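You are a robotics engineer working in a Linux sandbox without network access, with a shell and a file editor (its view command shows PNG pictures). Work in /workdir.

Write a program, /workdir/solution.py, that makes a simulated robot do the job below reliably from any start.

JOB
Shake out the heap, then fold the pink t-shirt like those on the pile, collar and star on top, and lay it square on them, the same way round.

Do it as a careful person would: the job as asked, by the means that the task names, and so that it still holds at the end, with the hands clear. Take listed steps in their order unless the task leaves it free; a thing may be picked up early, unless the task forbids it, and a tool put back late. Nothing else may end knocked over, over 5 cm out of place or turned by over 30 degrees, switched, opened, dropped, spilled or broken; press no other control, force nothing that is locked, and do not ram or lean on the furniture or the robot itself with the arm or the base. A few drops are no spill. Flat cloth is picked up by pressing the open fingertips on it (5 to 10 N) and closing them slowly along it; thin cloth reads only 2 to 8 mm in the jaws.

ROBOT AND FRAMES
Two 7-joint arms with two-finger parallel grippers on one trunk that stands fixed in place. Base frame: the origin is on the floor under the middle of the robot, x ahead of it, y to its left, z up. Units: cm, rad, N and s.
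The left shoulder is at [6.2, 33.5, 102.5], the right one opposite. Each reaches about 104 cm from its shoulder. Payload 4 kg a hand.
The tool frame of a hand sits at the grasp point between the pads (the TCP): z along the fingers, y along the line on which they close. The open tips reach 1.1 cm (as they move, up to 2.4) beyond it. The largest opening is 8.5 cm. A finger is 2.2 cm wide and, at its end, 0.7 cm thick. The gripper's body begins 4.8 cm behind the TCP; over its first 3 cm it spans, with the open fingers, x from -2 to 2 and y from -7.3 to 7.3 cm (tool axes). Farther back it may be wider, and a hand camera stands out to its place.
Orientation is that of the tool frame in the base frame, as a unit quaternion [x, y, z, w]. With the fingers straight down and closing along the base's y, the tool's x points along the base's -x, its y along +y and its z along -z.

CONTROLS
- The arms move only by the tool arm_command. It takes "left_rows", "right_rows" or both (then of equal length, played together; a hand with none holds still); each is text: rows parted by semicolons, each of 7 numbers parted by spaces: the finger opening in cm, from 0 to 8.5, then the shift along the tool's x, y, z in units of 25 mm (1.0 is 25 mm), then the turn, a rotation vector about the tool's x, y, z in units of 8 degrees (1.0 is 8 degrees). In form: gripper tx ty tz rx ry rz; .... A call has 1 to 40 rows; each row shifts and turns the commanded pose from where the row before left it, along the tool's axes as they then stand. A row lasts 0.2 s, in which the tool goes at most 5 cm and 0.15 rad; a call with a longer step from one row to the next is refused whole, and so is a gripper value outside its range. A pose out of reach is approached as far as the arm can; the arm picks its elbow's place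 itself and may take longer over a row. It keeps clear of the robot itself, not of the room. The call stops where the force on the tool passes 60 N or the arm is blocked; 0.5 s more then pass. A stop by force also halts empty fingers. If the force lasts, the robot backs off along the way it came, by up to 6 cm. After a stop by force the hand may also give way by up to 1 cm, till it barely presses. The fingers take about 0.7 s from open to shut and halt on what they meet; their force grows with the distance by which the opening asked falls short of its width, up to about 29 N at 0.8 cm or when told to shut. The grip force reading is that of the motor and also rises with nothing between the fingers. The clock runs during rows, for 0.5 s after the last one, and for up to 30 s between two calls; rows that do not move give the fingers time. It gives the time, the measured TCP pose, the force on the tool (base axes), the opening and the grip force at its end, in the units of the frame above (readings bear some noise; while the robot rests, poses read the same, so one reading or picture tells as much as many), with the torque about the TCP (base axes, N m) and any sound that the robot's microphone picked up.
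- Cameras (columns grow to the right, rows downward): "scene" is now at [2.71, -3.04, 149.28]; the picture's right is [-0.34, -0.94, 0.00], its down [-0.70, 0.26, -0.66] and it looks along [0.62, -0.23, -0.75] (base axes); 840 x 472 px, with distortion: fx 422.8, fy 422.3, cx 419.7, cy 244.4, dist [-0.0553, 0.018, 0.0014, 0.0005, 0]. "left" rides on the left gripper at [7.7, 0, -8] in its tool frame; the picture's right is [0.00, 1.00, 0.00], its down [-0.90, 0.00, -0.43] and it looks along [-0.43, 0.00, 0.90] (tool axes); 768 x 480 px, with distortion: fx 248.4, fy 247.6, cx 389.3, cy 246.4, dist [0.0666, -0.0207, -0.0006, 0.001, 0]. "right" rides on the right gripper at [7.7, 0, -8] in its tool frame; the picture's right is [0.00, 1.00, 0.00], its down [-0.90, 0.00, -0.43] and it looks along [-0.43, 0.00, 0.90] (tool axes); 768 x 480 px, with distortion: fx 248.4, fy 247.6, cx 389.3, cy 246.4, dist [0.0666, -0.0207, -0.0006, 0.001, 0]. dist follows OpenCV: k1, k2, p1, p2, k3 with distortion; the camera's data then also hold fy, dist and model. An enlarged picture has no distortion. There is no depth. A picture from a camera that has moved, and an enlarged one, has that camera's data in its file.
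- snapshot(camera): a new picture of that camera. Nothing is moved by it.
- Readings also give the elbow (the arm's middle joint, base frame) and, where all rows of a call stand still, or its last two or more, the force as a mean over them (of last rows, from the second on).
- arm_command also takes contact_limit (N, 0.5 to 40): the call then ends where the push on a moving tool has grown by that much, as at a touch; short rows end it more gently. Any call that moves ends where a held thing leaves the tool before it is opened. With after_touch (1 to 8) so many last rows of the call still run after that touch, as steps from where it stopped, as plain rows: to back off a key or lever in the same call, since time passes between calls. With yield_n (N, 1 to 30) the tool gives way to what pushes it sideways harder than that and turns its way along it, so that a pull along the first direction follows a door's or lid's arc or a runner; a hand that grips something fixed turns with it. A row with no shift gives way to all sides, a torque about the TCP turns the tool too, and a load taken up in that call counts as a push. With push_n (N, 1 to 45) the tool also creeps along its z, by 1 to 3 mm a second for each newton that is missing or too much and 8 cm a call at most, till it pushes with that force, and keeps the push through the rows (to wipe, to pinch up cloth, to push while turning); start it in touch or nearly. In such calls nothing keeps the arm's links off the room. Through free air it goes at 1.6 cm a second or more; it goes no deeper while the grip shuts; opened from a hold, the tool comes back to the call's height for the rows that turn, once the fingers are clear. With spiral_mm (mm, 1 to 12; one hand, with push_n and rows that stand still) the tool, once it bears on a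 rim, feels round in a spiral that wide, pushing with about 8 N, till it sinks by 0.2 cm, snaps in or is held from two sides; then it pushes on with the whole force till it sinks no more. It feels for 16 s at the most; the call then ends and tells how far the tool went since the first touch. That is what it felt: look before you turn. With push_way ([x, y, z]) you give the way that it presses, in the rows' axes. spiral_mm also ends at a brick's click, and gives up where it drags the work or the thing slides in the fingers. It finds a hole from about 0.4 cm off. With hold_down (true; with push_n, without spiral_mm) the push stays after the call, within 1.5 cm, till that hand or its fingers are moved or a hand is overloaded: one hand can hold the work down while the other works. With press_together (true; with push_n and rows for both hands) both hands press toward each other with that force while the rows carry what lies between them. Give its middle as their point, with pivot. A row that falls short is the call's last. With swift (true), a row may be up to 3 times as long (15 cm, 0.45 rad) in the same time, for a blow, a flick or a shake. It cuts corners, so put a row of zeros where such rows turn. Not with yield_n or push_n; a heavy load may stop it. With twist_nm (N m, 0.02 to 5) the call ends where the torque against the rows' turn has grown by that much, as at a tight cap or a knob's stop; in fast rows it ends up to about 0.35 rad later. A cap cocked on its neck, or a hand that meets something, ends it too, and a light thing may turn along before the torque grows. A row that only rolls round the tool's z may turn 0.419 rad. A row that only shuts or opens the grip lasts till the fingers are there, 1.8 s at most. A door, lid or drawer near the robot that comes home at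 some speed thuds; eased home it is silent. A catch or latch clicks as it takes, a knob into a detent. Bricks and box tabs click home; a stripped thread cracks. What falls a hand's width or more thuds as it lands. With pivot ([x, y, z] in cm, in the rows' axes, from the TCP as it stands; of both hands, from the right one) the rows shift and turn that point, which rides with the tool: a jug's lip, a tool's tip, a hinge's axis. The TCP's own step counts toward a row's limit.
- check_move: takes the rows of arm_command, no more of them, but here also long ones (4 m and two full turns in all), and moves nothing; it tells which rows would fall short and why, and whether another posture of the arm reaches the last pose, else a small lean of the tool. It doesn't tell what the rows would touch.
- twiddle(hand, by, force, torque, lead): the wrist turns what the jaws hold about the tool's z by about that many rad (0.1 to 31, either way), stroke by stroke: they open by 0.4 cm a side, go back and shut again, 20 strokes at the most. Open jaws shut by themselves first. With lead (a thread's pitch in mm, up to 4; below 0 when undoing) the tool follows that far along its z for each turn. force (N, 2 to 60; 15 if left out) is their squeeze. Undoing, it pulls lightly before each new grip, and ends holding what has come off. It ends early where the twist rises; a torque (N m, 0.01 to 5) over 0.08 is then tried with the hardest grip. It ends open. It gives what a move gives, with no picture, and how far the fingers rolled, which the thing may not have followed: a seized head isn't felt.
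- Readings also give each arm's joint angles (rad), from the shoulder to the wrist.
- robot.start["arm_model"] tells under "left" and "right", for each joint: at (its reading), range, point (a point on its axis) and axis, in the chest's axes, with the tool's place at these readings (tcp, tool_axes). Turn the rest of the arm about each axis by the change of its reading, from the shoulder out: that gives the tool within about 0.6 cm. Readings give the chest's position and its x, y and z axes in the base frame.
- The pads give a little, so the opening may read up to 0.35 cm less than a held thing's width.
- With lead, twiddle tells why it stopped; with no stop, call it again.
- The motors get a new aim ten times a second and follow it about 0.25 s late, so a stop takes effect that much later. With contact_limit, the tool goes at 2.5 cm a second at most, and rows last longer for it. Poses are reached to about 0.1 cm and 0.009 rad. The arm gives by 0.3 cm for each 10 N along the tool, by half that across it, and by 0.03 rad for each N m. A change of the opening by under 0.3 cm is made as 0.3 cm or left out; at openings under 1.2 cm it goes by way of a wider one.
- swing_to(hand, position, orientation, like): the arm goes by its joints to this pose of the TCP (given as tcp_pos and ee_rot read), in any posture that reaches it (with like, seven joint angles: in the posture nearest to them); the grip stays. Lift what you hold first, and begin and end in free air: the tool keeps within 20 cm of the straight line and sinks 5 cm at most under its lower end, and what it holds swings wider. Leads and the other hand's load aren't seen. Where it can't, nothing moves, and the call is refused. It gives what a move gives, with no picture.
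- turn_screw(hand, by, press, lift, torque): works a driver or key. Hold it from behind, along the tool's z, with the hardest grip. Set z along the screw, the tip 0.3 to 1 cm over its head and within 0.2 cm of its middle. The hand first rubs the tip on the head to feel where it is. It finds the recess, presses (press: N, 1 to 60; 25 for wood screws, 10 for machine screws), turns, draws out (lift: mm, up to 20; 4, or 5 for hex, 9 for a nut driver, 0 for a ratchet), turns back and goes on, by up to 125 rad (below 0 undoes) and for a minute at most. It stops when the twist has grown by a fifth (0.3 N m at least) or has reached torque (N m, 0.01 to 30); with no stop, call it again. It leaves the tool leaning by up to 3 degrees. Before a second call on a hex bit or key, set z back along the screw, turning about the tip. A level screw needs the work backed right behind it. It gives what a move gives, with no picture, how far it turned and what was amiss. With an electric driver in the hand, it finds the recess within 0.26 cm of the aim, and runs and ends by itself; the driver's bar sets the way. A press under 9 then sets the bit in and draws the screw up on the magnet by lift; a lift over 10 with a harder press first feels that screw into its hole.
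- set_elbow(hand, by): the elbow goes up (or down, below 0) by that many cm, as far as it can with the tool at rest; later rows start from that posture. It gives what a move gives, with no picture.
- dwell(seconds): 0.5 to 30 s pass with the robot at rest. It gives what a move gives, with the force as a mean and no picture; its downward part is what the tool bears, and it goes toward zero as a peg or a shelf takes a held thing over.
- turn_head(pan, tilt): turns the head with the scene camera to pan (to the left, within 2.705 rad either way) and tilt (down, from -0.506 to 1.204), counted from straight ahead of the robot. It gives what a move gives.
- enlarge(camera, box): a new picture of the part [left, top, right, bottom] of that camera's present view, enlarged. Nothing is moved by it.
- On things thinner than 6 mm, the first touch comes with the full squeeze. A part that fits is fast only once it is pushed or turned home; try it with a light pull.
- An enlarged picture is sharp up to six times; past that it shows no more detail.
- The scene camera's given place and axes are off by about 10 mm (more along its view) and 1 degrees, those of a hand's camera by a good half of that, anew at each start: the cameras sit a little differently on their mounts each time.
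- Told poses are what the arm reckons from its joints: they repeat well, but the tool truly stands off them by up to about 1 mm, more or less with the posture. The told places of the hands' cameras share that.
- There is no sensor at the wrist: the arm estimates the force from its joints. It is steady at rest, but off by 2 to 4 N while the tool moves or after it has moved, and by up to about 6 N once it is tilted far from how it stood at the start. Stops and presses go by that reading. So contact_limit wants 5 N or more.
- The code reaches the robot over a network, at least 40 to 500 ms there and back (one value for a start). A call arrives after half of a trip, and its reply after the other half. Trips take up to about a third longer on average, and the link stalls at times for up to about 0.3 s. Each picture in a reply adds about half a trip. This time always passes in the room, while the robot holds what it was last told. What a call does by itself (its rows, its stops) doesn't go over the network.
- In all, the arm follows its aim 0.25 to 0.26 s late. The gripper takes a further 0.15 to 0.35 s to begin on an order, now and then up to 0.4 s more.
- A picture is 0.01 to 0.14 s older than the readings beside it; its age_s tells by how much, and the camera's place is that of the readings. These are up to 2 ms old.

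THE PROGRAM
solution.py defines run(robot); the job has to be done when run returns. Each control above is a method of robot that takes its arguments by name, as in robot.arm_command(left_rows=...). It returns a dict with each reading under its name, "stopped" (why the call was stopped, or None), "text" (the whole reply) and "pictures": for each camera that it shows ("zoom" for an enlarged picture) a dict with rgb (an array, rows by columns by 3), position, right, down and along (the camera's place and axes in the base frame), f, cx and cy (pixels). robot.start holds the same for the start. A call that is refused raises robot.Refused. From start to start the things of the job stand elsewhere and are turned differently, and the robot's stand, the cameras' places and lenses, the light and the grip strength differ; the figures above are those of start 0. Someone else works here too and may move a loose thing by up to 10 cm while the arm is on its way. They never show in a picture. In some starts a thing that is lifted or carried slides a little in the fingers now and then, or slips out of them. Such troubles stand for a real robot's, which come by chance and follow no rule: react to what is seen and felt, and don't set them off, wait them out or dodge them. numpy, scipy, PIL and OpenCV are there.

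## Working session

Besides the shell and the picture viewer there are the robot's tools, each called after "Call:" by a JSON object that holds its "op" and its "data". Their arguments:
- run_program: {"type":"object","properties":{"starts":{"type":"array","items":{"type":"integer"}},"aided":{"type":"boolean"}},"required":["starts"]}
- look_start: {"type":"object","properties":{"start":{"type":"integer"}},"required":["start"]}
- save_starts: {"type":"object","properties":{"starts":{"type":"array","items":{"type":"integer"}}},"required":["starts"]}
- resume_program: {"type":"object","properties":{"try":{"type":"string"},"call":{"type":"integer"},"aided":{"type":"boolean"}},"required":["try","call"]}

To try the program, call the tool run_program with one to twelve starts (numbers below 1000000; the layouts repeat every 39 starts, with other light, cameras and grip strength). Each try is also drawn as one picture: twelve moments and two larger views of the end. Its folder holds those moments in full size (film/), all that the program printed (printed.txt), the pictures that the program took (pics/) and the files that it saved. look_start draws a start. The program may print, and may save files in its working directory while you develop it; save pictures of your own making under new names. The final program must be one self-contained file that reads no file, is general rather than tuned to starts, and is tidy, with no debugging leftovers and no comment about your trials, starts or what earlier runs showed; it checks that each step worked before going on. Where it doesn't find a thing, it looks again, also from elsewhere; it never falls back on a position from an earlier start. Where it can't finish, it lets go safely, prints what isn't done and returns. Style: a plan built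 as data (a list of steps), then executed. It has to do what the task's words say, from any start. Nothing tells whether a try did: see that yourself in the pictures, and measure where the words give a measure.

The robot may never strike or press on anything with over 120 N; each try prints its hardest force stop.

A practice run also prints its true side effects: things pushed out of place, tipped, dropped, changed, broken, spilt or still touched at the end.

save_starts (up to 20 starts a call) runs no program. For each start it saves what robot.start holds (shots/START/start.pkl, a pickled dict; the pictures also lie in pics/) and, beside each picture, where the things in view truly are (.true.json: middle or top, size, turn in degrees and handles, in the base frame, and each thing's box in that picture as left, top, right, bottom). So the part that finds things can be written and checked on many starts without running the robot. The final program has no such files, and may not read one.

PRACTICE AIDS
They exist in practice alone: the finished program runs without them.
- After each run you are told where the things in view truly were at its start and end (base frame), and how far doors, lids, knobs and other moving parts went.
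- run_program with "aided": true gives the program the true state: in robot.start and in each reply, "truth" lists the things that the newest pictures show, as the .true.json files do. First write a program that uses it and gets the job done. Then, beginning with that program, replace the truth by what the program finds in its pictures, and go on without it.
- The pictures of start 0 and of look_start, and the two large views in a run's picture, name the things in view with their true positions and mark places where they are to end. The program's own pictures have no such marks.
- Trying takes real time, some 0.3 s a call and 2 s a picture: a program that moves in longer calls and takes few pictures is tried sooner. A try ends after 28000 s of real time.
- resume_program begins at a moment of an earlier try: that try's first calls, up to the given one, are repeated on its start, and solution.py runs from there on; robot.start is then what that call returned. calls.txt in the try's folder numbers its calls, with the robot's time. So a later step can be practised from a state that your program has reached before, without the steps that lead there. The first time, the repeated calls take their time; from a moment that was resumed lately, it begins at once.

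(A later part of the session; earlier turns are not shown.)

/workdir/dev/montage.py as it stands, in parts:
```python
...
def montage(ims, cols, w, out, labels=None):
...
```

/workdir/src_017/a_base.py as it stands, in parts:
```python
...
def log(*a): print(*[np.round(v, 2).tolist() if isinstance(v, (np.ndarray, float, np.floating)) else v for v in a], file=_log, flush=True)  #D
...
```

Call:
{"op": "run_program", "data": {"starts": [59,60,61,62,63,64,65,66,67,68,69,70], "aided": true}}

```text
start 59: the program ran to its end; ended at 245 s after 119 calls; force stops 0; side effects: none; picture: runs/017_start59/film.png
truly, at the start (base frame, cm): pink t-shirt middle [63.3, -25.6, 79.8], its own corners (two of the hem, then the upper outer ends) [[66.4, -19.8, 77.2], [57.3, -20.8, 77.2], [54.0, -23.2, 77.1], [72.3, -23.0, 77.1]], the middle of its top edge [59.1, -34.9, 77.2], 21% lying open
truly, at the end (base frame, cm): pink t-shirt middle [64.7, 30.5, 82.6], its own corners (two of the hem, then the upper outer ends) [[72.2, 34.2, 82.2], [72.5, 30.6, 81.9], [70.1, 30.7, 84.3], [66.0, 28.6, 82.0]], the middle of its top edge [77.2, 31.0, 81.3], 27% lying open; folded pink t-shirt middle [66.5, 30.9, 80.1], turned -84.0 degrees; folded pink t-shirt middle [66.6, 31.5, 78.0], turned -87.0 degrees; dust extractor switch middle [73.1, -54.0, 79.9], turned to -18.0 degrees (shut -18.0, open 18.0); make-up mirror middle [88.2, 40.5, 99.5], turned -90.0 degrees; green towel middle [66.1, -65.9, 79.7], its own corners [[68.4, -59.2, 77.3], [55.0, -66.3, 77.3], [56.1, -64.7, 81.3], [81.4, -66.7, 80.4]], 23% lying open; worn gel swatch middle [84.2, -40.5, 84.7], turned -90.0 degrees
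truly, parts that move: dust extractor switch turns from -18 (shut) to 18 (open) degrees: -18 at the start, -18 to -18 on the way, -18 at the end; dust extractor drawer slides from 0 (shut) to 160 (open) mm: -0 at the start, -0 to -0 on the way, -0 at the end; make-up mirror switch turns from -18 (shut) to 18 (open) degrees: -18 at the start, -18 to -18 on the way, -18 at the end; nail cupboard right door turns from 0 (shut) to 100 (open) degrees: 0 at the start, 0 to 0 on the way, 0 at the end

start 60: the program ran to its end; ended at 236 s after 117 calls; force stops 0; side effects: none; picture: runs/017_start60/film.png
truly, at the start (base frame, cm): pink t-shirt middle [62.3, -28.2, 79.7], its own corners (two of the hem, then the upper outer ends) [[62.6, -29.2, 77.1], [64.1, -23.6, 77.1], [65.2, -19.7, 77.2], [59.8, -37.0, 77.1]], the middle of its top edge [70.6, -21.4, 77.3], 24% lying open; green towel middle [66.1, -66.0, 79.7], its own corners [[68.4, -59.3, 77.3], [55.0, -66.3, 77.3], [56.0, -64.8, 81.3], [81.4, -66.7, 80.5]], 23% lying open; dust extractor switch middle [73.1, -54.0, 79.9], turned to -18.0 degrees (shut -18.0, open 18.0); blank swatch middle [60.2, -88.5, 77.7], turned -90.0 degrees; nail drill switch middle [85.4, -71.5, 87.0], slid to -0.0 (shut 0.0, open 1.2); worn gel swatch middle [84.2, -40.5, 84.7], turned -90.0 degrees; dust extractor drawer middle [81.1, -40.5, 78.9], slid to -0.0 (shut 0.0, open 16.0); dust filter middle [82.2, -40.5, 79.8], turned -90.0 degrees; dust extractor middle [84.2, -43.5, 80.7], turned -90.0 degrees; nail drill middle [87.0, -71.5, 87.8], turned -90.0 degrees
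truly, at the end (base frame, cm): pink t-shirt middle [64.6, 32.1, 82.5], its own corners (two of the hem, then the upper outer ends) [[71.7, 35.3, 81.4], [69.8, 27.5, 82.4], [70.4, 34.9, 82.9], [66.8, 32.5, 81.6]], the middle of its top edge [77.2, 30.9, 81.6], 30% lying open; folded pink t-shirt middle [67.1, 31.8, 80.1], turned -95.0 degrees; folded pink t-shirt middle [67.0, 31.6, 78.0], turned -98.0 degrees; dust extractor switch middle [73.1, -54.0, 79.9], turned to -18.0 degrees (shut -18.0, open 18.0); green towel middle [66.1, -66.0, 79.7], its own corners [[68.4, -59.3, 77.3], [55.0, -66.3, 77.3], [56.0, -64.8, 81.3], [81.4, -66.7, 80.5]], 23% lying open; make-up mirror middle [88.2, 40.5, 99.5], turned -90.0 degrees; worn gel swatch middle [84.2, -40.5, 84.7], turned -90.0 degrees
truly, parts that move: dust extractor switch turns from -18 (shut) to 18 (open) degrees: -18 at the start, -18 to -18 on the way, -18 at the end; nail drill switch slides from 0 (shut) to 12 (open) mm: -0 at the start, -0 to -0 on the way, -0 at the end; dust extractor drawer slides from 0 (shut) to 160 (open) mm: -0 at the start, -0 to -0 on the way, -0 at the end; make-up mirror switch turns from -18 (shut) to 18 (open) degrees: -18 at the start, -18 to -18 on the way, -18 at the end; nail cupboard right door turns from 0 (shut) to 100 (open) degrees: 0 at the start, 0 to 0 on the way, 0 at the end

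start 61: the program ran to its end; ended at 365 s after 151 calls; force stops 0; side effects: none; picture: runs/017_start61/film.png
truly, at the start (base frame, cm): pink t-shirt middle [62.7, -24.8, 79.7], its own corners (two of the hem, then the upper outer ends) [[62.2, -23.9, 77.1], [62.0, -29.7, 77.1], [61.8, -33.7, 77.2], [63.1, -15.7, 77.1]], the middle of its top edge [56.1, -33.3, 77.3], 24% lying open; green towel middle [66.1, -66.0, 79.7], its own corners [[68.4, -59.3, 77.3], [55.0, -66.3, 77.3], [56.0, -64.8, 81.3], [81.4, -66.7, 80.5]], 23% lying open; dust extractor switch middle [73.1, -54.0, 79.9], turned to -18.0 degrees (shut -18.0, open 18.0)
truly, at the end (base frame, cm): pink t-shirt middle [65.2, 28.7, 82.8], its own corners (two of the hem, then the upper outer ends) [[72.0, 32.9, 82.2], [71.9, 26.3, 81.9], [67.5, 25.0, 85.0], [69.9, 33.3, 83.0]], the middle of its top edge [77.0, 30.1, 81.4], 28% lying open; folded pink t-shirt middle [67.6, 29.4, 80.1], turned -81.0 degrees; folded pink t-shirt middle [67.6, 30.3, 78.0], turned -84.0 degrees; dust extractor switch middle [73.1, -54.0, 79.9], turned to -18.0 degrees (shut -18.0, open 18.0); green towel middle [66.1, -66.0, 79.7], its own corners [[68.4, -59.3, 77.3], [55.0, -66.3, 77.3], [56.0, -64.8, 81.3], [81.4, -66.7, 80.5]], 23% lying open; make-up mirror middle [88.2, 40.5, 99.5], turned -90.0 degrees; worn gel swatch middle [84.2, -40.5, 84.7], turned -90.0 degrees
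truly, parts that move: dust extractor switch turns from -18 (shut) to 18 (open) degrees: -18 at the start, -18 to -18 on the way, -18 at the end; dust extractor drawer slides from 0 (shut) to 160 (open) mm: -0 at the start, -0 to -0 on the way, -0 at the end; make-up mirror switch turns from -18 (shut) to 18 (open) degrees: -18 at the start, -18 to -18 on the way, -18 at the end; nail cupboard right door turns from 0 (shut) to 100 (open) degrees: 0 at the start, 0 to 0 on the way, 0 at the end; nail drill switch slides from 0 (shut) to 12 (open) mm: -0 at the start, -0 to -0 on the way, -0 at the end
Setback: a hand has no cloth in it
Setback: a hand has no cloth in it

start 62: the program ran to its end; ended at 341 s after 150 calls; force stops 0; side effects: none; picture: runs/017_start62/film.png
truly, at the start (base frame, cm): pink t-shirt middle [61.4, -27.6, 79.7], its own corners (two of the hem, then the upper outer ends) [[61.0, -28.6, 77.1], [65.6, -25.0, 77.1], [68.9, -22.6, 77.2], [54.1, -33.1, 77.1]], the middle of its top edge [72.1, -27.3, 77.3], 24% lying open
truly, at the end (base frame, cm): pink t-shirt middle [65.2, 36.4, 82.5], its own corners (two of the hem, then the upper outer ends) [[76.1, 42.7, 81.5], [72.5, 30.2, 82.8], [66.9, 42.0, 82.6], [64.6, 32.1, 82.8]], the middle of its top edge [76.6, 34.8, 81.3], 28% lying open; folded pink t-shirt middle [67.1, 35.9, 80.1], turned -97.0 degrees; folded pink t-shirt middle [66.9, 35.6, 78.0], turned -100.0 degrees; dust extractor switch middle [73.1, -54.0, 79.9], turned to -18.0 degrees (shut -18.0, open 18.0); green towel middle [66.1, -65.9, 79.7], its own corners [[68.4, -59.2, 77.3], [55.0, -66.3, 77.3], [56.1, -64.7, 81.3], [81.4, -66.7, 80.5]], 23% lying open; make-up mirror middle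 [88.2, 40.5, 99.5], turned -90.0 degrees; worn gel swatch middle [84.2, -40.5, 84.7], turned -90.0 degrees
truly, parts that move: dust extractor switch turns from -18 (shut) to 18 (open) degrees: -18 at the start, -18 to -18 on the way, -18 at the end; dust extractor drawer slides from 0 (shut) to 160 (open) mm: -0 at the start, -0 to -0 on the way, -0 at the end; make-up mirror switch turns from -18 (shut) to 18 (open) degrees: -18 at the start, -18 to -18 on the way, -18 at the end; nail cupboard right door turns from 0 (shut) to 100 (open) degrees: 0 at the start, 0 to 0 on the way, 0 at the end; wax heater dial turns from 0 (shut) to 180 (open) degrees: 0 at the start, 0 to 0 on the way, 0 at the end
Setback: a hand has no cloth in it

start 63: the program ran to its end; ended at 291 s after 143 calls; force stops 0; side effects: none; picture: runs/017_start63/film.png
truly, at the start (base frame, cm): pink t-shirt middle [62.8, -28.2, 79.7], its own corners (two of the hem, then the upper outer ends) [[63.3, -29.1, 77.1], [63.3, -23.3, 77.1], [63.5, -19.3, 77.2], [62.5, -37.4, 77.1]], the middle of its top edge [69.1, -19.6, 77.3], 25% lying open; dust extractor switch middle [73.1, -54.0, 79.9], turned to -18.0 degrees (shut -18.0, open 18.0); green towel middle [66.1, -65.9, 79.7], its own corners [[68.4, -59.2, 77.3], [55.0, -66.3, 77.3], [56.1, -64.7, 81.3], [81.4, -66.7, 80.5]], 23% lying open
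truly, at the end (base frame, cm): pink t-shirt middle [65.5, 26.5, 82.6], its own corners (two of the hem, then the upper outer ends) [[71.5, 33.3, 81.8], [71.6, 20.6, 82.0], [73.2, 25.8, 83.0], [72.3, 31.3, 81.6]], the middle of its top edge [77.6, 25.9, 81.2], 30% lying open; folded pink t-shirt middle [66.4, 26.1, 80.1], turned -92.0 degrees; folded pink t-shirt middle [66.2, 26.2, 78.0], turned -94.0 degrees; dust extractor switch middle [73.1, -54.0, 79.9], turned to -18.0 degrees (shut -18.0, open 18.0); make-up mirror middle [88.2, 40.5, 99.5], turned -90.0 degrees; green towel middle [66.1, -65.9, 79.7], its own corners [[68.4, -59.2, 77.3], [55.0, -66.3, 77.3], [56.1, -64.7, 81.3], [81.4, -66.7, 80.5]], 23% lying open; worn gel swatch middle [84.2, -40.5, 84.7], turned -90.0 degrees
truly, parts that move: dust extractor switch turns from -18 (shut) to 18 (open) degrees: -18 at the start, -18 to -18 on the way, -18 at the end; dust extractor drawer slides from 0 (shut) to 160 (open) mm: -0 at the start, -0 to -0 on the way, -0 at the end; make-up mirror switch turns from -18 (shut) to 18 (open) degrees: -18 at the start, -18 to -18 on the way, -18 at the end; nail cupboard right door turns from 0 (shut) to 100 (open) degrees: 0 at the start, 0 to 0 on the way, 0 at the end; nail drill switch slides from 0 (shut) to 12 (open) mm: -0 at the start, -0 to -0 on the way, -0 at the end
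Setback: a hand has no cloth in it
Setback: a hand has no cloth in it

start 64: the program ran to its end; ended at 264 s after 114 calls; force stops 0; side effects: none; picture: runs/017_start64/film.png
truly, at the start (base frame, cm): pink t-shirt middle [61.3, -27.5, 79.7], its own corners (two of the hem, then the upper outer ends) [[60.8, -28.4, 77.1], [65.7, -25.3, 77.1], [69.2, -23.3, 77.2], [53.4, -32.2, 77.1]], the middle of its top edge [72.0, -28.3, 77.3], 24% lying open
truly, at the end (base frame, cm): pink t-shirt middle [63.1, 28.6, 82.5], its own corners (two of the hem, then the upper outer ends) [[71.1, 29.4, 81.9], [70.4, 27.4, 82.1], [65.3, 31.4, 83.0], [64.6, 22.3, 82.4]], the middle of its top edge [75.5, 27.6, 81.3], 27% lying open; folded pink t-shirt middle [65.0, 28.8, 80.1], turned -89.0 degrees; folded pink t-shirt middle [64.8, 29.1, 78.0], turned -91.0 degrees; dust extractor switch middle [73.1, -54.0, 79.9], turned to -18.0 degrees (shut -18.0, open 18.0); make-up mirror middle [88.2, 40.5, 99.5], turned -90.0 degrees; green towel middle [66.1, -66.0, 79.7], its own corners [[68.4, -59.3, 77.3], [55.0, -66.3, 77.3], [56.0, -64.8, 81.3], [81.4, -66.7, 80.5]], 23% lying open; worn gel swatch middle [84.2, -40.5, 84.7], turned -90.0 degrees
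truly, parts that move: dust extractor switch turns from -18 (shut) to 18 (open) degrees: -18 at the start, -18 to -18 on the way, -18 at the end; dust extractor drawer slides from 0 (shut) to 160 (open) mm: -0 at the start, -0 to -0 on the way, -0 at the end; make-up mirror switch turns from -18 (shut) to 18 (open) degrees: -18 at the start, -18 to -18 on the way, -18 at the end; nail cupboard right door turns from 0 (shut) to 100 (open) degrees: 0 at the start, 0 to 0 on the way, 0 at the end; nail drill switch slides from 0 (shut) to 12 (open) mm: -0 at the start, -0 to -0 on the way, -0 at the end

start 65: the program ran to its end; ended at 318 s after 141 calls; force stops 0; side effects: none; picture: runs/017_start65/film.png
truly, at the start (base frame, cm): pink t-shirt middle [61.9, -28.0, 79.7], its own corners (two of the hem, then the upper outer ends) [[61.9, -29.1, 77.1], [64.8, -24.1, 77.1], [67.0, -20.7, 77.2], [57.1, -35.8, 77.1]], the middle of its top edge [71.7, -23.8, 77.3], 24% lying open
truly, at the end (base frame, cm): pink t-shirt middle [63.0, -5.8, 78.0], its own corners (two of the hem, then the upper outer ends) [[77.5, -17.2, 77.2], [61.8, -23.5, 77.4], [74.7, -11.3, 77.4], [66.9, 10.5, 77.1]], the middle of its top edge [61.6, 9.8, 77.4], 47% lying open; folded pink t-shirt middle [67.5, 27.1, 80.1], turned -90.0 degrees; folded pink t-shirt middle [67.3, 27.4, 78.0], turned -93.0 degrees; dust extractor switch middle [73.1, -54.0, 79.9], turned to -18.0 degrees (shut -18.0, open 18.0); make-up mirror middle [88.2, 40.5, 99.5], turned -90.0 degrees; green towel middle [66.1, -66.0, 79.7], its own corners [[68.4, -59.3, 77.3], [55.0, -66.3, 77.3], [56.0, -64.8, 81.3], [81.4, -66.7, 80.5]], 23% lying open; worn gel swatch middle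 [84.2, -40.5, 84.7], turned -90.0 degrees
truly, parts that move: dust extractor switch turns from -18 (shut) to 18 (open) degrees: -18 at the start, -18 to -18 on the way, -18 at the end; dust extractor drawer slides from 0 (shut) to 160 (open) mm: -0 at the start, -0 to -0 on the way, -0 at the end; make-up mirror switch turns from -18 (shut) to 18 (open) degrees: -18 at the start, -18 to -18 on the way, -18 at the end; nail cupboard right door turns from 0 (shut) to 100 (open) degrees: 0 at the start, 0 to 0 on the way, 0 at the end
Setback: an arm stopped on its way, or the cloth slipped
Not done: spread it face down; turn the right corner in; turn the left corner in; fold the right side in; fold the left side in; fold the hem to the collar; lay it on the pile; take the hands away

start 66: the program ran to its end; ended at 266 s after 125 calls; force stops 0; side effects: none; picture: runs/017_start66/film.png
truly, at the start (base frame, cm): pink t-shirt middle [63.6, -25.1, 79.7], its own corners (two of the hem, then the upper outer ends) [[63.8, -24.1, 77.1], [60.3, -28.8, 77.1], [57.8, -31.9, 77.2], [69.2, -17.9, 77.1]], the middle of its top edge [53.4, -28.3, 77.3], 24% lying open; dust extractor switch middle [73.1, -54.0, 79.9], turned to -18.0 degrees (shut -18.0, open 18.0); green towel middle [66.1, -66.0, 79.7], its own corners [[68.4, -59.3, 77.3], [55.0, -66.3, 77.3], [56.0, -64.8, 81.3], [81.4, -66.7, 80.5]], 23% lying open; worn gel swatch middle [84.2, -40.5, 84.7], turned -90.0 degrees; dust extractor drawer middle [81.1, -40.5, 78.9], slid to -0.0 (shut 0.0, open 16.0); dust filter middle [82.2, -40.5, 79.8], turned -90.0 degrees; dust extractor middle [84.2, -43.5, 80.7], turned -90.0 degrees
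truly, at the end (base frame, cm): pink t-shirt middle [66.0, 36.5, 82.6], its own corners (two of the hem, then the upper outer ends) [[73.2, 41.3, 81.8], [73.4, 31.9, 81.6], [69.0, 41.3, 83.5], [71.1, 41.6, 82.3]], the middle of its top edge [78.6, 36.8, 81.2], 28% lying open; folded pink t-shirt middle [66.9, 35.9, 80.1], turned -91.0 degrees; folded pink t-shirt middle [66.7, 36.0, 78.0], turned -94.0 degrees; dust extractor switch middle [73.1, -54.0, 79.9], turned to -18.0 degrees (shut -18.0, open 18.0); make-up mirror middle [88.2, 40.5, 99.5], turned -90.0 degrees; green towel middle [66.1, -66.0, 79.7], its own corners [[68.4, -59.3, 77.3], [55.0, -66.3, 77.3], [56.0, -64.8, 81.3], [81.4, -66.7, 80.5]], 23% lying open; worn gel swatch middle [84.2, -40.5, 84.7], turned -90.0 degrees
truly, parts that move: dust extractor switch turns from -18 (shut) to 18 (open) degrees: -18 at the start, -18 to -18 on the way, -18 at the end; dust extractor drawer slides from 0 (shut) to 160 (open) mm: -0 at the start, -0 to -0 on the way, -0 at the end; make-up mirror switch turns from -18 (shut) to 18 (open) degrees: -18 at the start, -18 to -18 on the way, -18 at the end; nail cupboard right door turns from 0 (shut) to 100 (open) degrees: 0 at the start, 0 to 0 on the way, 0 at the end; wax heater dial turns from 0 (shut) to 180 (open) degrees: 0 at the start, 0 to 0 on the way, 0 at the end
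Setback: a hand has no cloth in it

start 67: the program ran to its end; ended at 243 s after 116 calls; force stops 0; side effects: none; picture: runs/017_start67/film.png
truly, at the start (base frame, cm): pink t-shirt middle [62.8, -25.4, 79.8], its own corners (two of the hem, then the upper outer ends) [[62.4, -18.9, 77.2], [55.1, -24.5, 77.2], [53.5, -28.2, 77.1], [69.1, -18.6, 77.1]], the middle of its top edge [64.0, -35.6, 77.2], 21% lying open; dust extractor switch middle [73.1, -54.0, 79.9], turned to -18.0 degrees (shut -18.0, open 18.0); folded pink t-shirt middle [67.3, 32.0, 80.1], turned -79.0 degrees; green towel middle [66.1, -66.0, 79.7], its own corners [[68.4, -59.3, 77.3], [55.0, -66.3, 77.3], [56.0, -64.8, 81.3], [81.4, -66.7, 80.4]], 23% lying open; folded pink t-shirt middle [67.2, 32.9, 78.0], turned -82.0 degrees
truly, at the end (base frame, cm): pink t-shirt middle [65.8, 32.5, 82.4], its own corners (two of the hem, then the upper outer ends) [[72.9, 38.3, 81.7], [74.0, 29.7, 81.9], [67.4, 36.6, 83.5], [67.3, 33.6, 81.6]], the middle of its top edge [78.4, 34.9, 81.3], 30% lying open; folded pink t-shirt middle [67.3, 32.0, 80.1], turned -79.0 degrees; folded pink t-shirt middle [67.2, 32.9, 78.0], turned -82.0 degrees; dust extractor switch middle [73.1, -54.0, 79.9], turned to -18.0 degrees (shut -18.0, open 18.0); make-up mirror middle [88.2, 40.5, 99.5], turned -90.0 degrees; green towel middle [66.1, -66.0, 79.7], its own corners [[68.4, -59.3, 77.3], [55.0, -66.3, 77.3], [56.0, -64.8, 81.3], [81.4, -66.7, 80.4]], 23% lying open; worn gel swatch middle [84.2, -40.5, 84.7], turned -90.0 degrees
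truly, parts that move: dust extractor switch turns from -18 (shut) to 18 (open) degrees: -18 at the start, -18 to -18 on the way, -18 at the end; dust extractor drawer slides from 0 (shut) to 160 (open) mm: -0 at the start, -0 to -0 on the way, -0 at the end; make-up mirror switch turns from -18 (shut) to 18 (open) degrees: -18 at the start, -18 to -18 on the way, -18 at the end; nail cupboard right door turns from 0 (shut) to 100 (open) degrees: 0 at the start, 0 to 0 on the way, 0 at the end; nail drill switch slides from 0 (shut) to 12 (open) mm: -0 at the start, -0 to -0 on the way, -0 at the end

start 68: the program ran to its end; ended at 278 s after 118 calls; force stops 0; side effects: none; picture: runs/017_start68/film.png
truly, at the start (base frame, cm): pink t-shirt middle [62.9, -27.6, 79.8], its own corners (two of the hem, then the upper outer ends) [[65.1, -33.7, 77.2], [70.5, -26.3, 77.2], [71.0, -22.3, 77.1], [58.8, -35.9, 77.1]], the middle of its top edge [58.9, -18.2, 77.2], 20% lying open; green towel middle [66.1, -65.9, 79.7], its own corners [[68.4, -59.2, 77.3], [55.0, -66.3, 77.3], [56.1, -64.7, 81.3], [81.4, -66.7, 80.4]], 23% lying open; dust extractor switch middle [73.1, -54.0, 79.9], turned to -18.0 degrees (shut -18.0, open 18.0)
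truly, at the end (base frame, cm): pink t-shirt middle [65.4, 31.6, 82.6], its own corners (two of the hem, then the upper outer ends) [[72.5, 35.6, 81.9], [73.6, 29.2, 81.6], [73.1, 31.2, 83.2], [66.1, 32.4, 81.6]], the middle of its top edge [77.5, 31.4, 81.3], 29% lying open; folded pink t-shirt middle [66.6, 31.7, 80.1], turned -90.0 degrees; folded pink t-shirt middle [66.5, 31.9, 78.0], turned -93.0 degrees; dust extractor switch middle [73.1, -54.0, 79.9], turned to -18.0 degrees (shut -18.0, open 18.0); make-up mirror middle [88.2, 40.5, 99.5], turned -90.0 degrees; green towel middle [66.1, -65.9, 79.7], its own corners [[68.4, -59.2, 77.3], [55.0, -66.3, 77.3], [56.1, -64.7, 81.3], [81.4, -66.7, 80.4]], 23% lying open; worn gel swatch middle [84.2, -40.5, 84.7], turned -90.0 degrees
truly, parts that move: dust extractor switch turns from -18 (shut) to 18 (open) degrees: -18 at the start, -18 to -18 on the way, -18 at the end; dust extractor drawer slides from 0 (shut) to 160 (open) mm: -0 at the start, -0 to -0 on the way, -0 at the end; make-up mirror switch turns from -18 (shut) to 18 (open) degrees: -18 at the start, -18 to -18 on the way, -18 at the end; nail cupboard right door turns from 0 (shut) to 100 (open) degrees: 0 at the start, 0 to 0 on the way, 0 at the end; nail drill switch slides from 0 (shut) to 12 (open) mm: -0 at the start, -0 to -0 on the way, -0 at the end

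start 69: the program ran to its end; ended at 249 s after 104 calls; force stops 0; side effects: none; picture: runs/017_start69/film.png
truly, at the start (base frame, cm): pink t-shirt middle [61.3, -27.6, 79.7], its own corners (two of the hem, then the upper outer ends) [[60.9, -28.5, 77.1], [65.7, -25.2, 77.1], [69.0, -23.0, 77.2], [53.7, -32.7, 77.1]], the middle of its top edge [72.1, -27.8, 77.3], 24% lying open; dust extractor switch middle [73.1, -54.0, 79.9], turned to -18.0 degrees (shut -18.0, open 18.0); green towel middle [66.1, -66.0, 79.7], its own corners [[68.4, -59.3, 77.3], [55.0, -66.3, 77.3], [56.0, -64.8, 81.3], [81.4, -66.7, 80.5]], 23% lying open
truly, at the end (base frame, cm): pink t-shirt middle [62.6, 33.2, 82.8], its own corners (two of the hem, then the upper outer ends) [[71.1, 37.7, 82.7], [68.4, 29.4, 82.3], [66.8, 31.3, 83.8], [67.2, 30.3, 82.3]], the middle of its top edge [73.6, 33.1, 81.4], 26% lying open; folded pink t-shirt middle [65.0, 32.5, 80.1], turned -89.0 degrees; folded pink t-shirt middle [64.8, 32.8, 78.0], turned -92.0 degrees; dust extractor switch middle [73.1, -54.0, 79.9], turned to -18.0 degrees (shut -18.0, open 18.0); make-up mirror middle [88.2, 40.5, 99.5], turned -90.0 degrees; green towel middle [66.1, -66.0, 79.7], its own corners [[68.4, -59.3, 77.3], [55.0, -66.3, 77.3], [56.0, -64.8, 81.3], [81.4, -66.7, 80.5]], 23% lying open; worn gel swatch middle [84.2, -40.5, 84.7], turned -90.0 degrees
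truly, parts that move: dust extractor switch turns from -18 (shut) to 18 (open) degrees: -18 at the start, -18 to -18 on the way, -18 at the end; dust extractor drawer slides from 0 (shut) to 160 (open) mm: -0 at the start, -0 to -0 on the way, -0 at the end; make-up mirror switch turns from -18 (shut) to 18 (open) degrees: -18 at the start, -18 to -18 on the way, -18 at the end; nail cupboard right door turns from 0 (shut) to 100 (open) degrees: 0 at the start, 0 to 0 on the way, 0 at the end

start 70: the program ran to its end; ended at 291 s after 128 calls; force stops 0; side effects: none; picture: runs/017_start70/film.png
truly, at the start (base frame, cm): pink t-shirt middle [62.4, -25.5, 79.8], its own corners (two of the hem, then the upper outer ends) [[60.0, -19.4, 77.2], [54.9, -26.9, 77.2], [54.5, -31.0, 77.1], [66.3, -17.0, 77.1]], the middle of its top edge [66.8, -34.7, 77.2], 20% lying open; dust extractor switch middle [73.1, -54.0, 79.9], turned to -18.0 degrees (shut -18.0, open 18.0); green towel middle [66.1, -65.9, 79.7], its own corners [[68.4, -59.2, 77.3], [55.0, -66.3, 77.3], [56.1, -64.7, 81.3], [81.4, -66.7, 80.4]], 23% lying open
truly, at the end (base frame, cm): pink t-shirt middle [65.0, 34.3, 82.6], its own corners (two of the hem, then the upper outer ends) [[73.9, 37.2, 82.2], [72.4, 31.7, 82.4], [68.7, 29.8, 83.2], [67.4, 30.9, 82.0]], the middle of its top edge [76.9, 33.3, 81.3], 29% lying open; folded pink t-shirt middle [67.0, 34.6, 80.1], turned -92.0 degrees; folded pink t-shirt middle [66.9, 34.7, 78.0], turned -94.0 degrees; dust extractor switch middle [73.1, -54.0, 79.9], turned to -18.0 degrees (shut -18.0, open 18.0); make-up mirror middle [88.2, 40.5, 99.5], turned -90.0 degrees; green towel middle [66.1, -65.9,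 79.7], its own corners [[68.4, -59.2, 77.3], [55.0, -66.3, 77.3], [56.1, -64.7, 81.3], [81.4, -66.7, 80.4]], 23% lying open; worn gel swatch middle [84.2, -40.5, 84.7], turned -90.0 degrees
truly, parts that move: dust extractor switch turns from -18 (shut) to 18 (open) degrees: -18 at the start, -18 to -18 on the way, -18 at the end; dust extractor drawer slides from 0 (shut) to 160 (open) mm: -0 at the start, -0 to -0 on the way, -0 at the end; make-up mirror switch turns from -18 (shut) to 18 (open) degrees: -18 at the start, -18 to -18 on the way, -18 at the end; nail cupboard right door turns from 0 (shut) to 100 (open) degrees: 0 at the start, 0 to 0 on the way, 0 at the end; nail drill switch slides from 0 (shut) to 12 (open) mm: -0 at the start, -0 to -0 on the way, -0 at the end
Setback: a hand has no cloth in it
```

```bash
cd /workdir; cat > dev/summ.py <<'E'
import glob,re,sys,cv2,numpy as np
sys.path.insert(0,'/workdir/dev'); from montage import montage
n=sys.argv[1]; ims=[];lab=[]
for run in sorted(glob.glob(f'/workdir/runs/{n}_start*')):
    L=open(run+'/log.txt').read().splitlines()
    s='';t=None
    for i,l in enumerate(L):
        w=l.split(' ')[0]
        if w in('HEM','TOP','PAIR','SINGLE'): s+={'HEM':'H','TOP':'T','PAIR':'p','SINGLE':'1'}[w]
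        if w=='HANG' and 'True' in l and s and s[-1] in 'HT': s+='*'
        if w=='TROUBLE': s+='!' if 'back to' not in l else '<'
        if w=='STEP':
            for k,c in (('turn the right','a'),('turn the left','b'),('fold the right','c'),('fold the left','d'),('fold the hem','e'),('lay it','f')):
                if l[5:].startswith(k): s+=' '+c
        if w=='PILE': s+='(pile moved)'
    print(run.split('start')[-1],s)
    for l in L:
        if l.startswith('NEAT'): print('     ',l[:170])
    z=sorted(glob.glob(run+'/pics/*_zoom.png')); l=sorted(glob.glob(run+'/pics/*_left.png'))[-1]
    if z:
        a=cv2.imread(z[-1]); H,W=a.shape[:2]; a=a[int(.2*H):int(.8*H),int(.08*W):int(.08*W)+int(.6*H)]
        b=cv2.imread(l)[90:310,275:495]
        ims.append(np.hstack([cv2.resize(a,(330,330),interpolation=cv2.INTER_AREA),cv2.resize(b,(330,330),interpolation=cv2.INTER_CUBIC)])); lab.append(run.split('start')[-1])
montage(ims,3,660,f'/workdir/view/end{n}.png',lab)
E
python dev/summ.py 017; for s in 59 60 61 62 63 64 66 67 68 69 70; do grep "^  T" runs/017_start$s/log.txt | tail -1 | sed 's/.*\] 0\./0./' | cut -c1-200; done
```

```text
59 pH*HT* a b c d e f
      NEAT? rise 3.89 edges 0.77 size 0.7 -1.0 sticks 0.24 star [1.42, -0.61] centre [-0.06, -0.04] turn -1.16
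60 ppHT a b c d e f
      NEAT? rise 3.08 edges 2.11 size 1.7 1.4 sticks 0.27 star [0.84, -0.31] centre [-0.78, -0.01] turn 2.86
61 pTHTHTH a b c d! d e! e f
      NEAT? rise 4.37 edges 1.32 size 0.1 -0.2 sticks 0.23 star [1.45, -0.71] centre [-0.8, -0.48] turn -3.08
62 pppTHTH a b c d e! e f
      NEAT? rise 2.98 edges 0.74 size -0.3 0.2 sticks 0.65 star [0.63, -0.59] centre [-0.31, 0.05] turn 1.7
63 ppT*pHT a b! b c d e! e f
      NEAT? rise 3.37 edges 0.74 size 1.1 0.9 sticks 0.59 star [2.64, -0.19] centre [0.15, -0.01] turn -0.24
64 ppT*H a b c d e f
      NEAT? rise 3.5 edges 0.94 size 0.4 -0.6 sticks 0.4 star [1.79, -0.38] centre [0.01, -0.36] turn -1.43
65 11ppTHT*H a b c d e!<p
66 pTHT a b c d e! e f
      NEAT? rise 3.5 edges 1.27 size 0.6 -0.6 sticks 0.67 star [2.33, 0.73] centre [0.67, 0.26] turn 1.98
67 pTHT* a b c d e f
      NEAT? rise 3.2 edges 1.32 size 1.5 0.5 sticks 0.37 star [1.35, 1.19] centre [0.26, 0.52] turn 1.93
68 pH*HT* a b c d e f
      NEAT? rise 3.57 edges 0.91 size 0.3 0.5 sticks 0.35 star [0.83, -0.15] centre [0.1, -0.36] turn -1.61
69 pT*H a b c d e f
      NEAT? rise 4.03 edges 1.32 size -0.7 -0.3 sticks 1.17 star [1.79, 0.71] centre [-0.83, 0.88] turn -0.88
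70 pppT*H a b c! c d e f
      NEAT? rise 3.85 edges 0.51 size 0.0 0.2 sticks 0.22 star [1.03, -0.78] centre [-0.43, -0.18] turn -0.52
0.27 85.1 {'corners': [[56.2, 21.4, 83.2], [77.8, 24.0, 81.4], [75.7, 39.4, 81.1], [54.6, 38.3, 83.1]]}
0.3 85.0 {'corners': [[76.5, 22.9, 82.6], [76.6, 41.0, 81.4], [55.9, 41.5, 83.6], [55.2, 23.7, 84.3]]}
0.28 85.8 {'corners': [[57.1, 19.7, 83.6], [78.0, 21.5, 81.8], [76.9, 36.9, 81.7], [54.8, 36.3, 82.8]]}
0.28 84.6 {'corners': [[75.6, 27.1, 82.5], [77.6, 42.8, 82.4], [57.5, 46.2, 82.5], [55.7, 28.5, 83.4]]}
0.3 84.6 {'corners': [[55.8, 18.2, 82.5], [76.7, 16.1, 81.6], [77.4, 34.7, 80.9], [55.4, 34.9, 82.7]]}
0.27 84.7 {'corners': [[75.0, 19.8, 81.5], [75.6, 35.3, 81.8], [54.7, 37.9, 83.5], [54.6, 19.7, 83.4]]}
0.28 84.9 {'corners': [[56.8, 26.9, 82.4], [78.7, 29.8, 81.3], [78.1, 43.8, 80.7], [56.4, 45.3, 82.7]]}
0.3 84.9 {'corners': [[58.8, 21.7, 83.8], [77.8, 26.4, 82.6], [75.2, 43.5, 81.8], [54.8, 39.6, 83.0]]}
0.29 84.7 {'corners': [[55.5, 23.5, 82.5], [75.7, 21.6, 81.7], [76.9, 39.6, 82.0], [55.6, 40.7, 82.8]]}
0.26 86.0 {'corners': [[73.3, 26.2, 81.6], [74.1, 41.8, 82.1], [53.7, 42.1, 83.0], [53.2, 23.7, 83.8]]}
0.29 84.9 {'corners': [[76.4, 25.5, 81.7], [76.0, 43.0, 81.2], [56.2, 43.6, 83.0], [55.0, 25.5, 82.6]]}
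```

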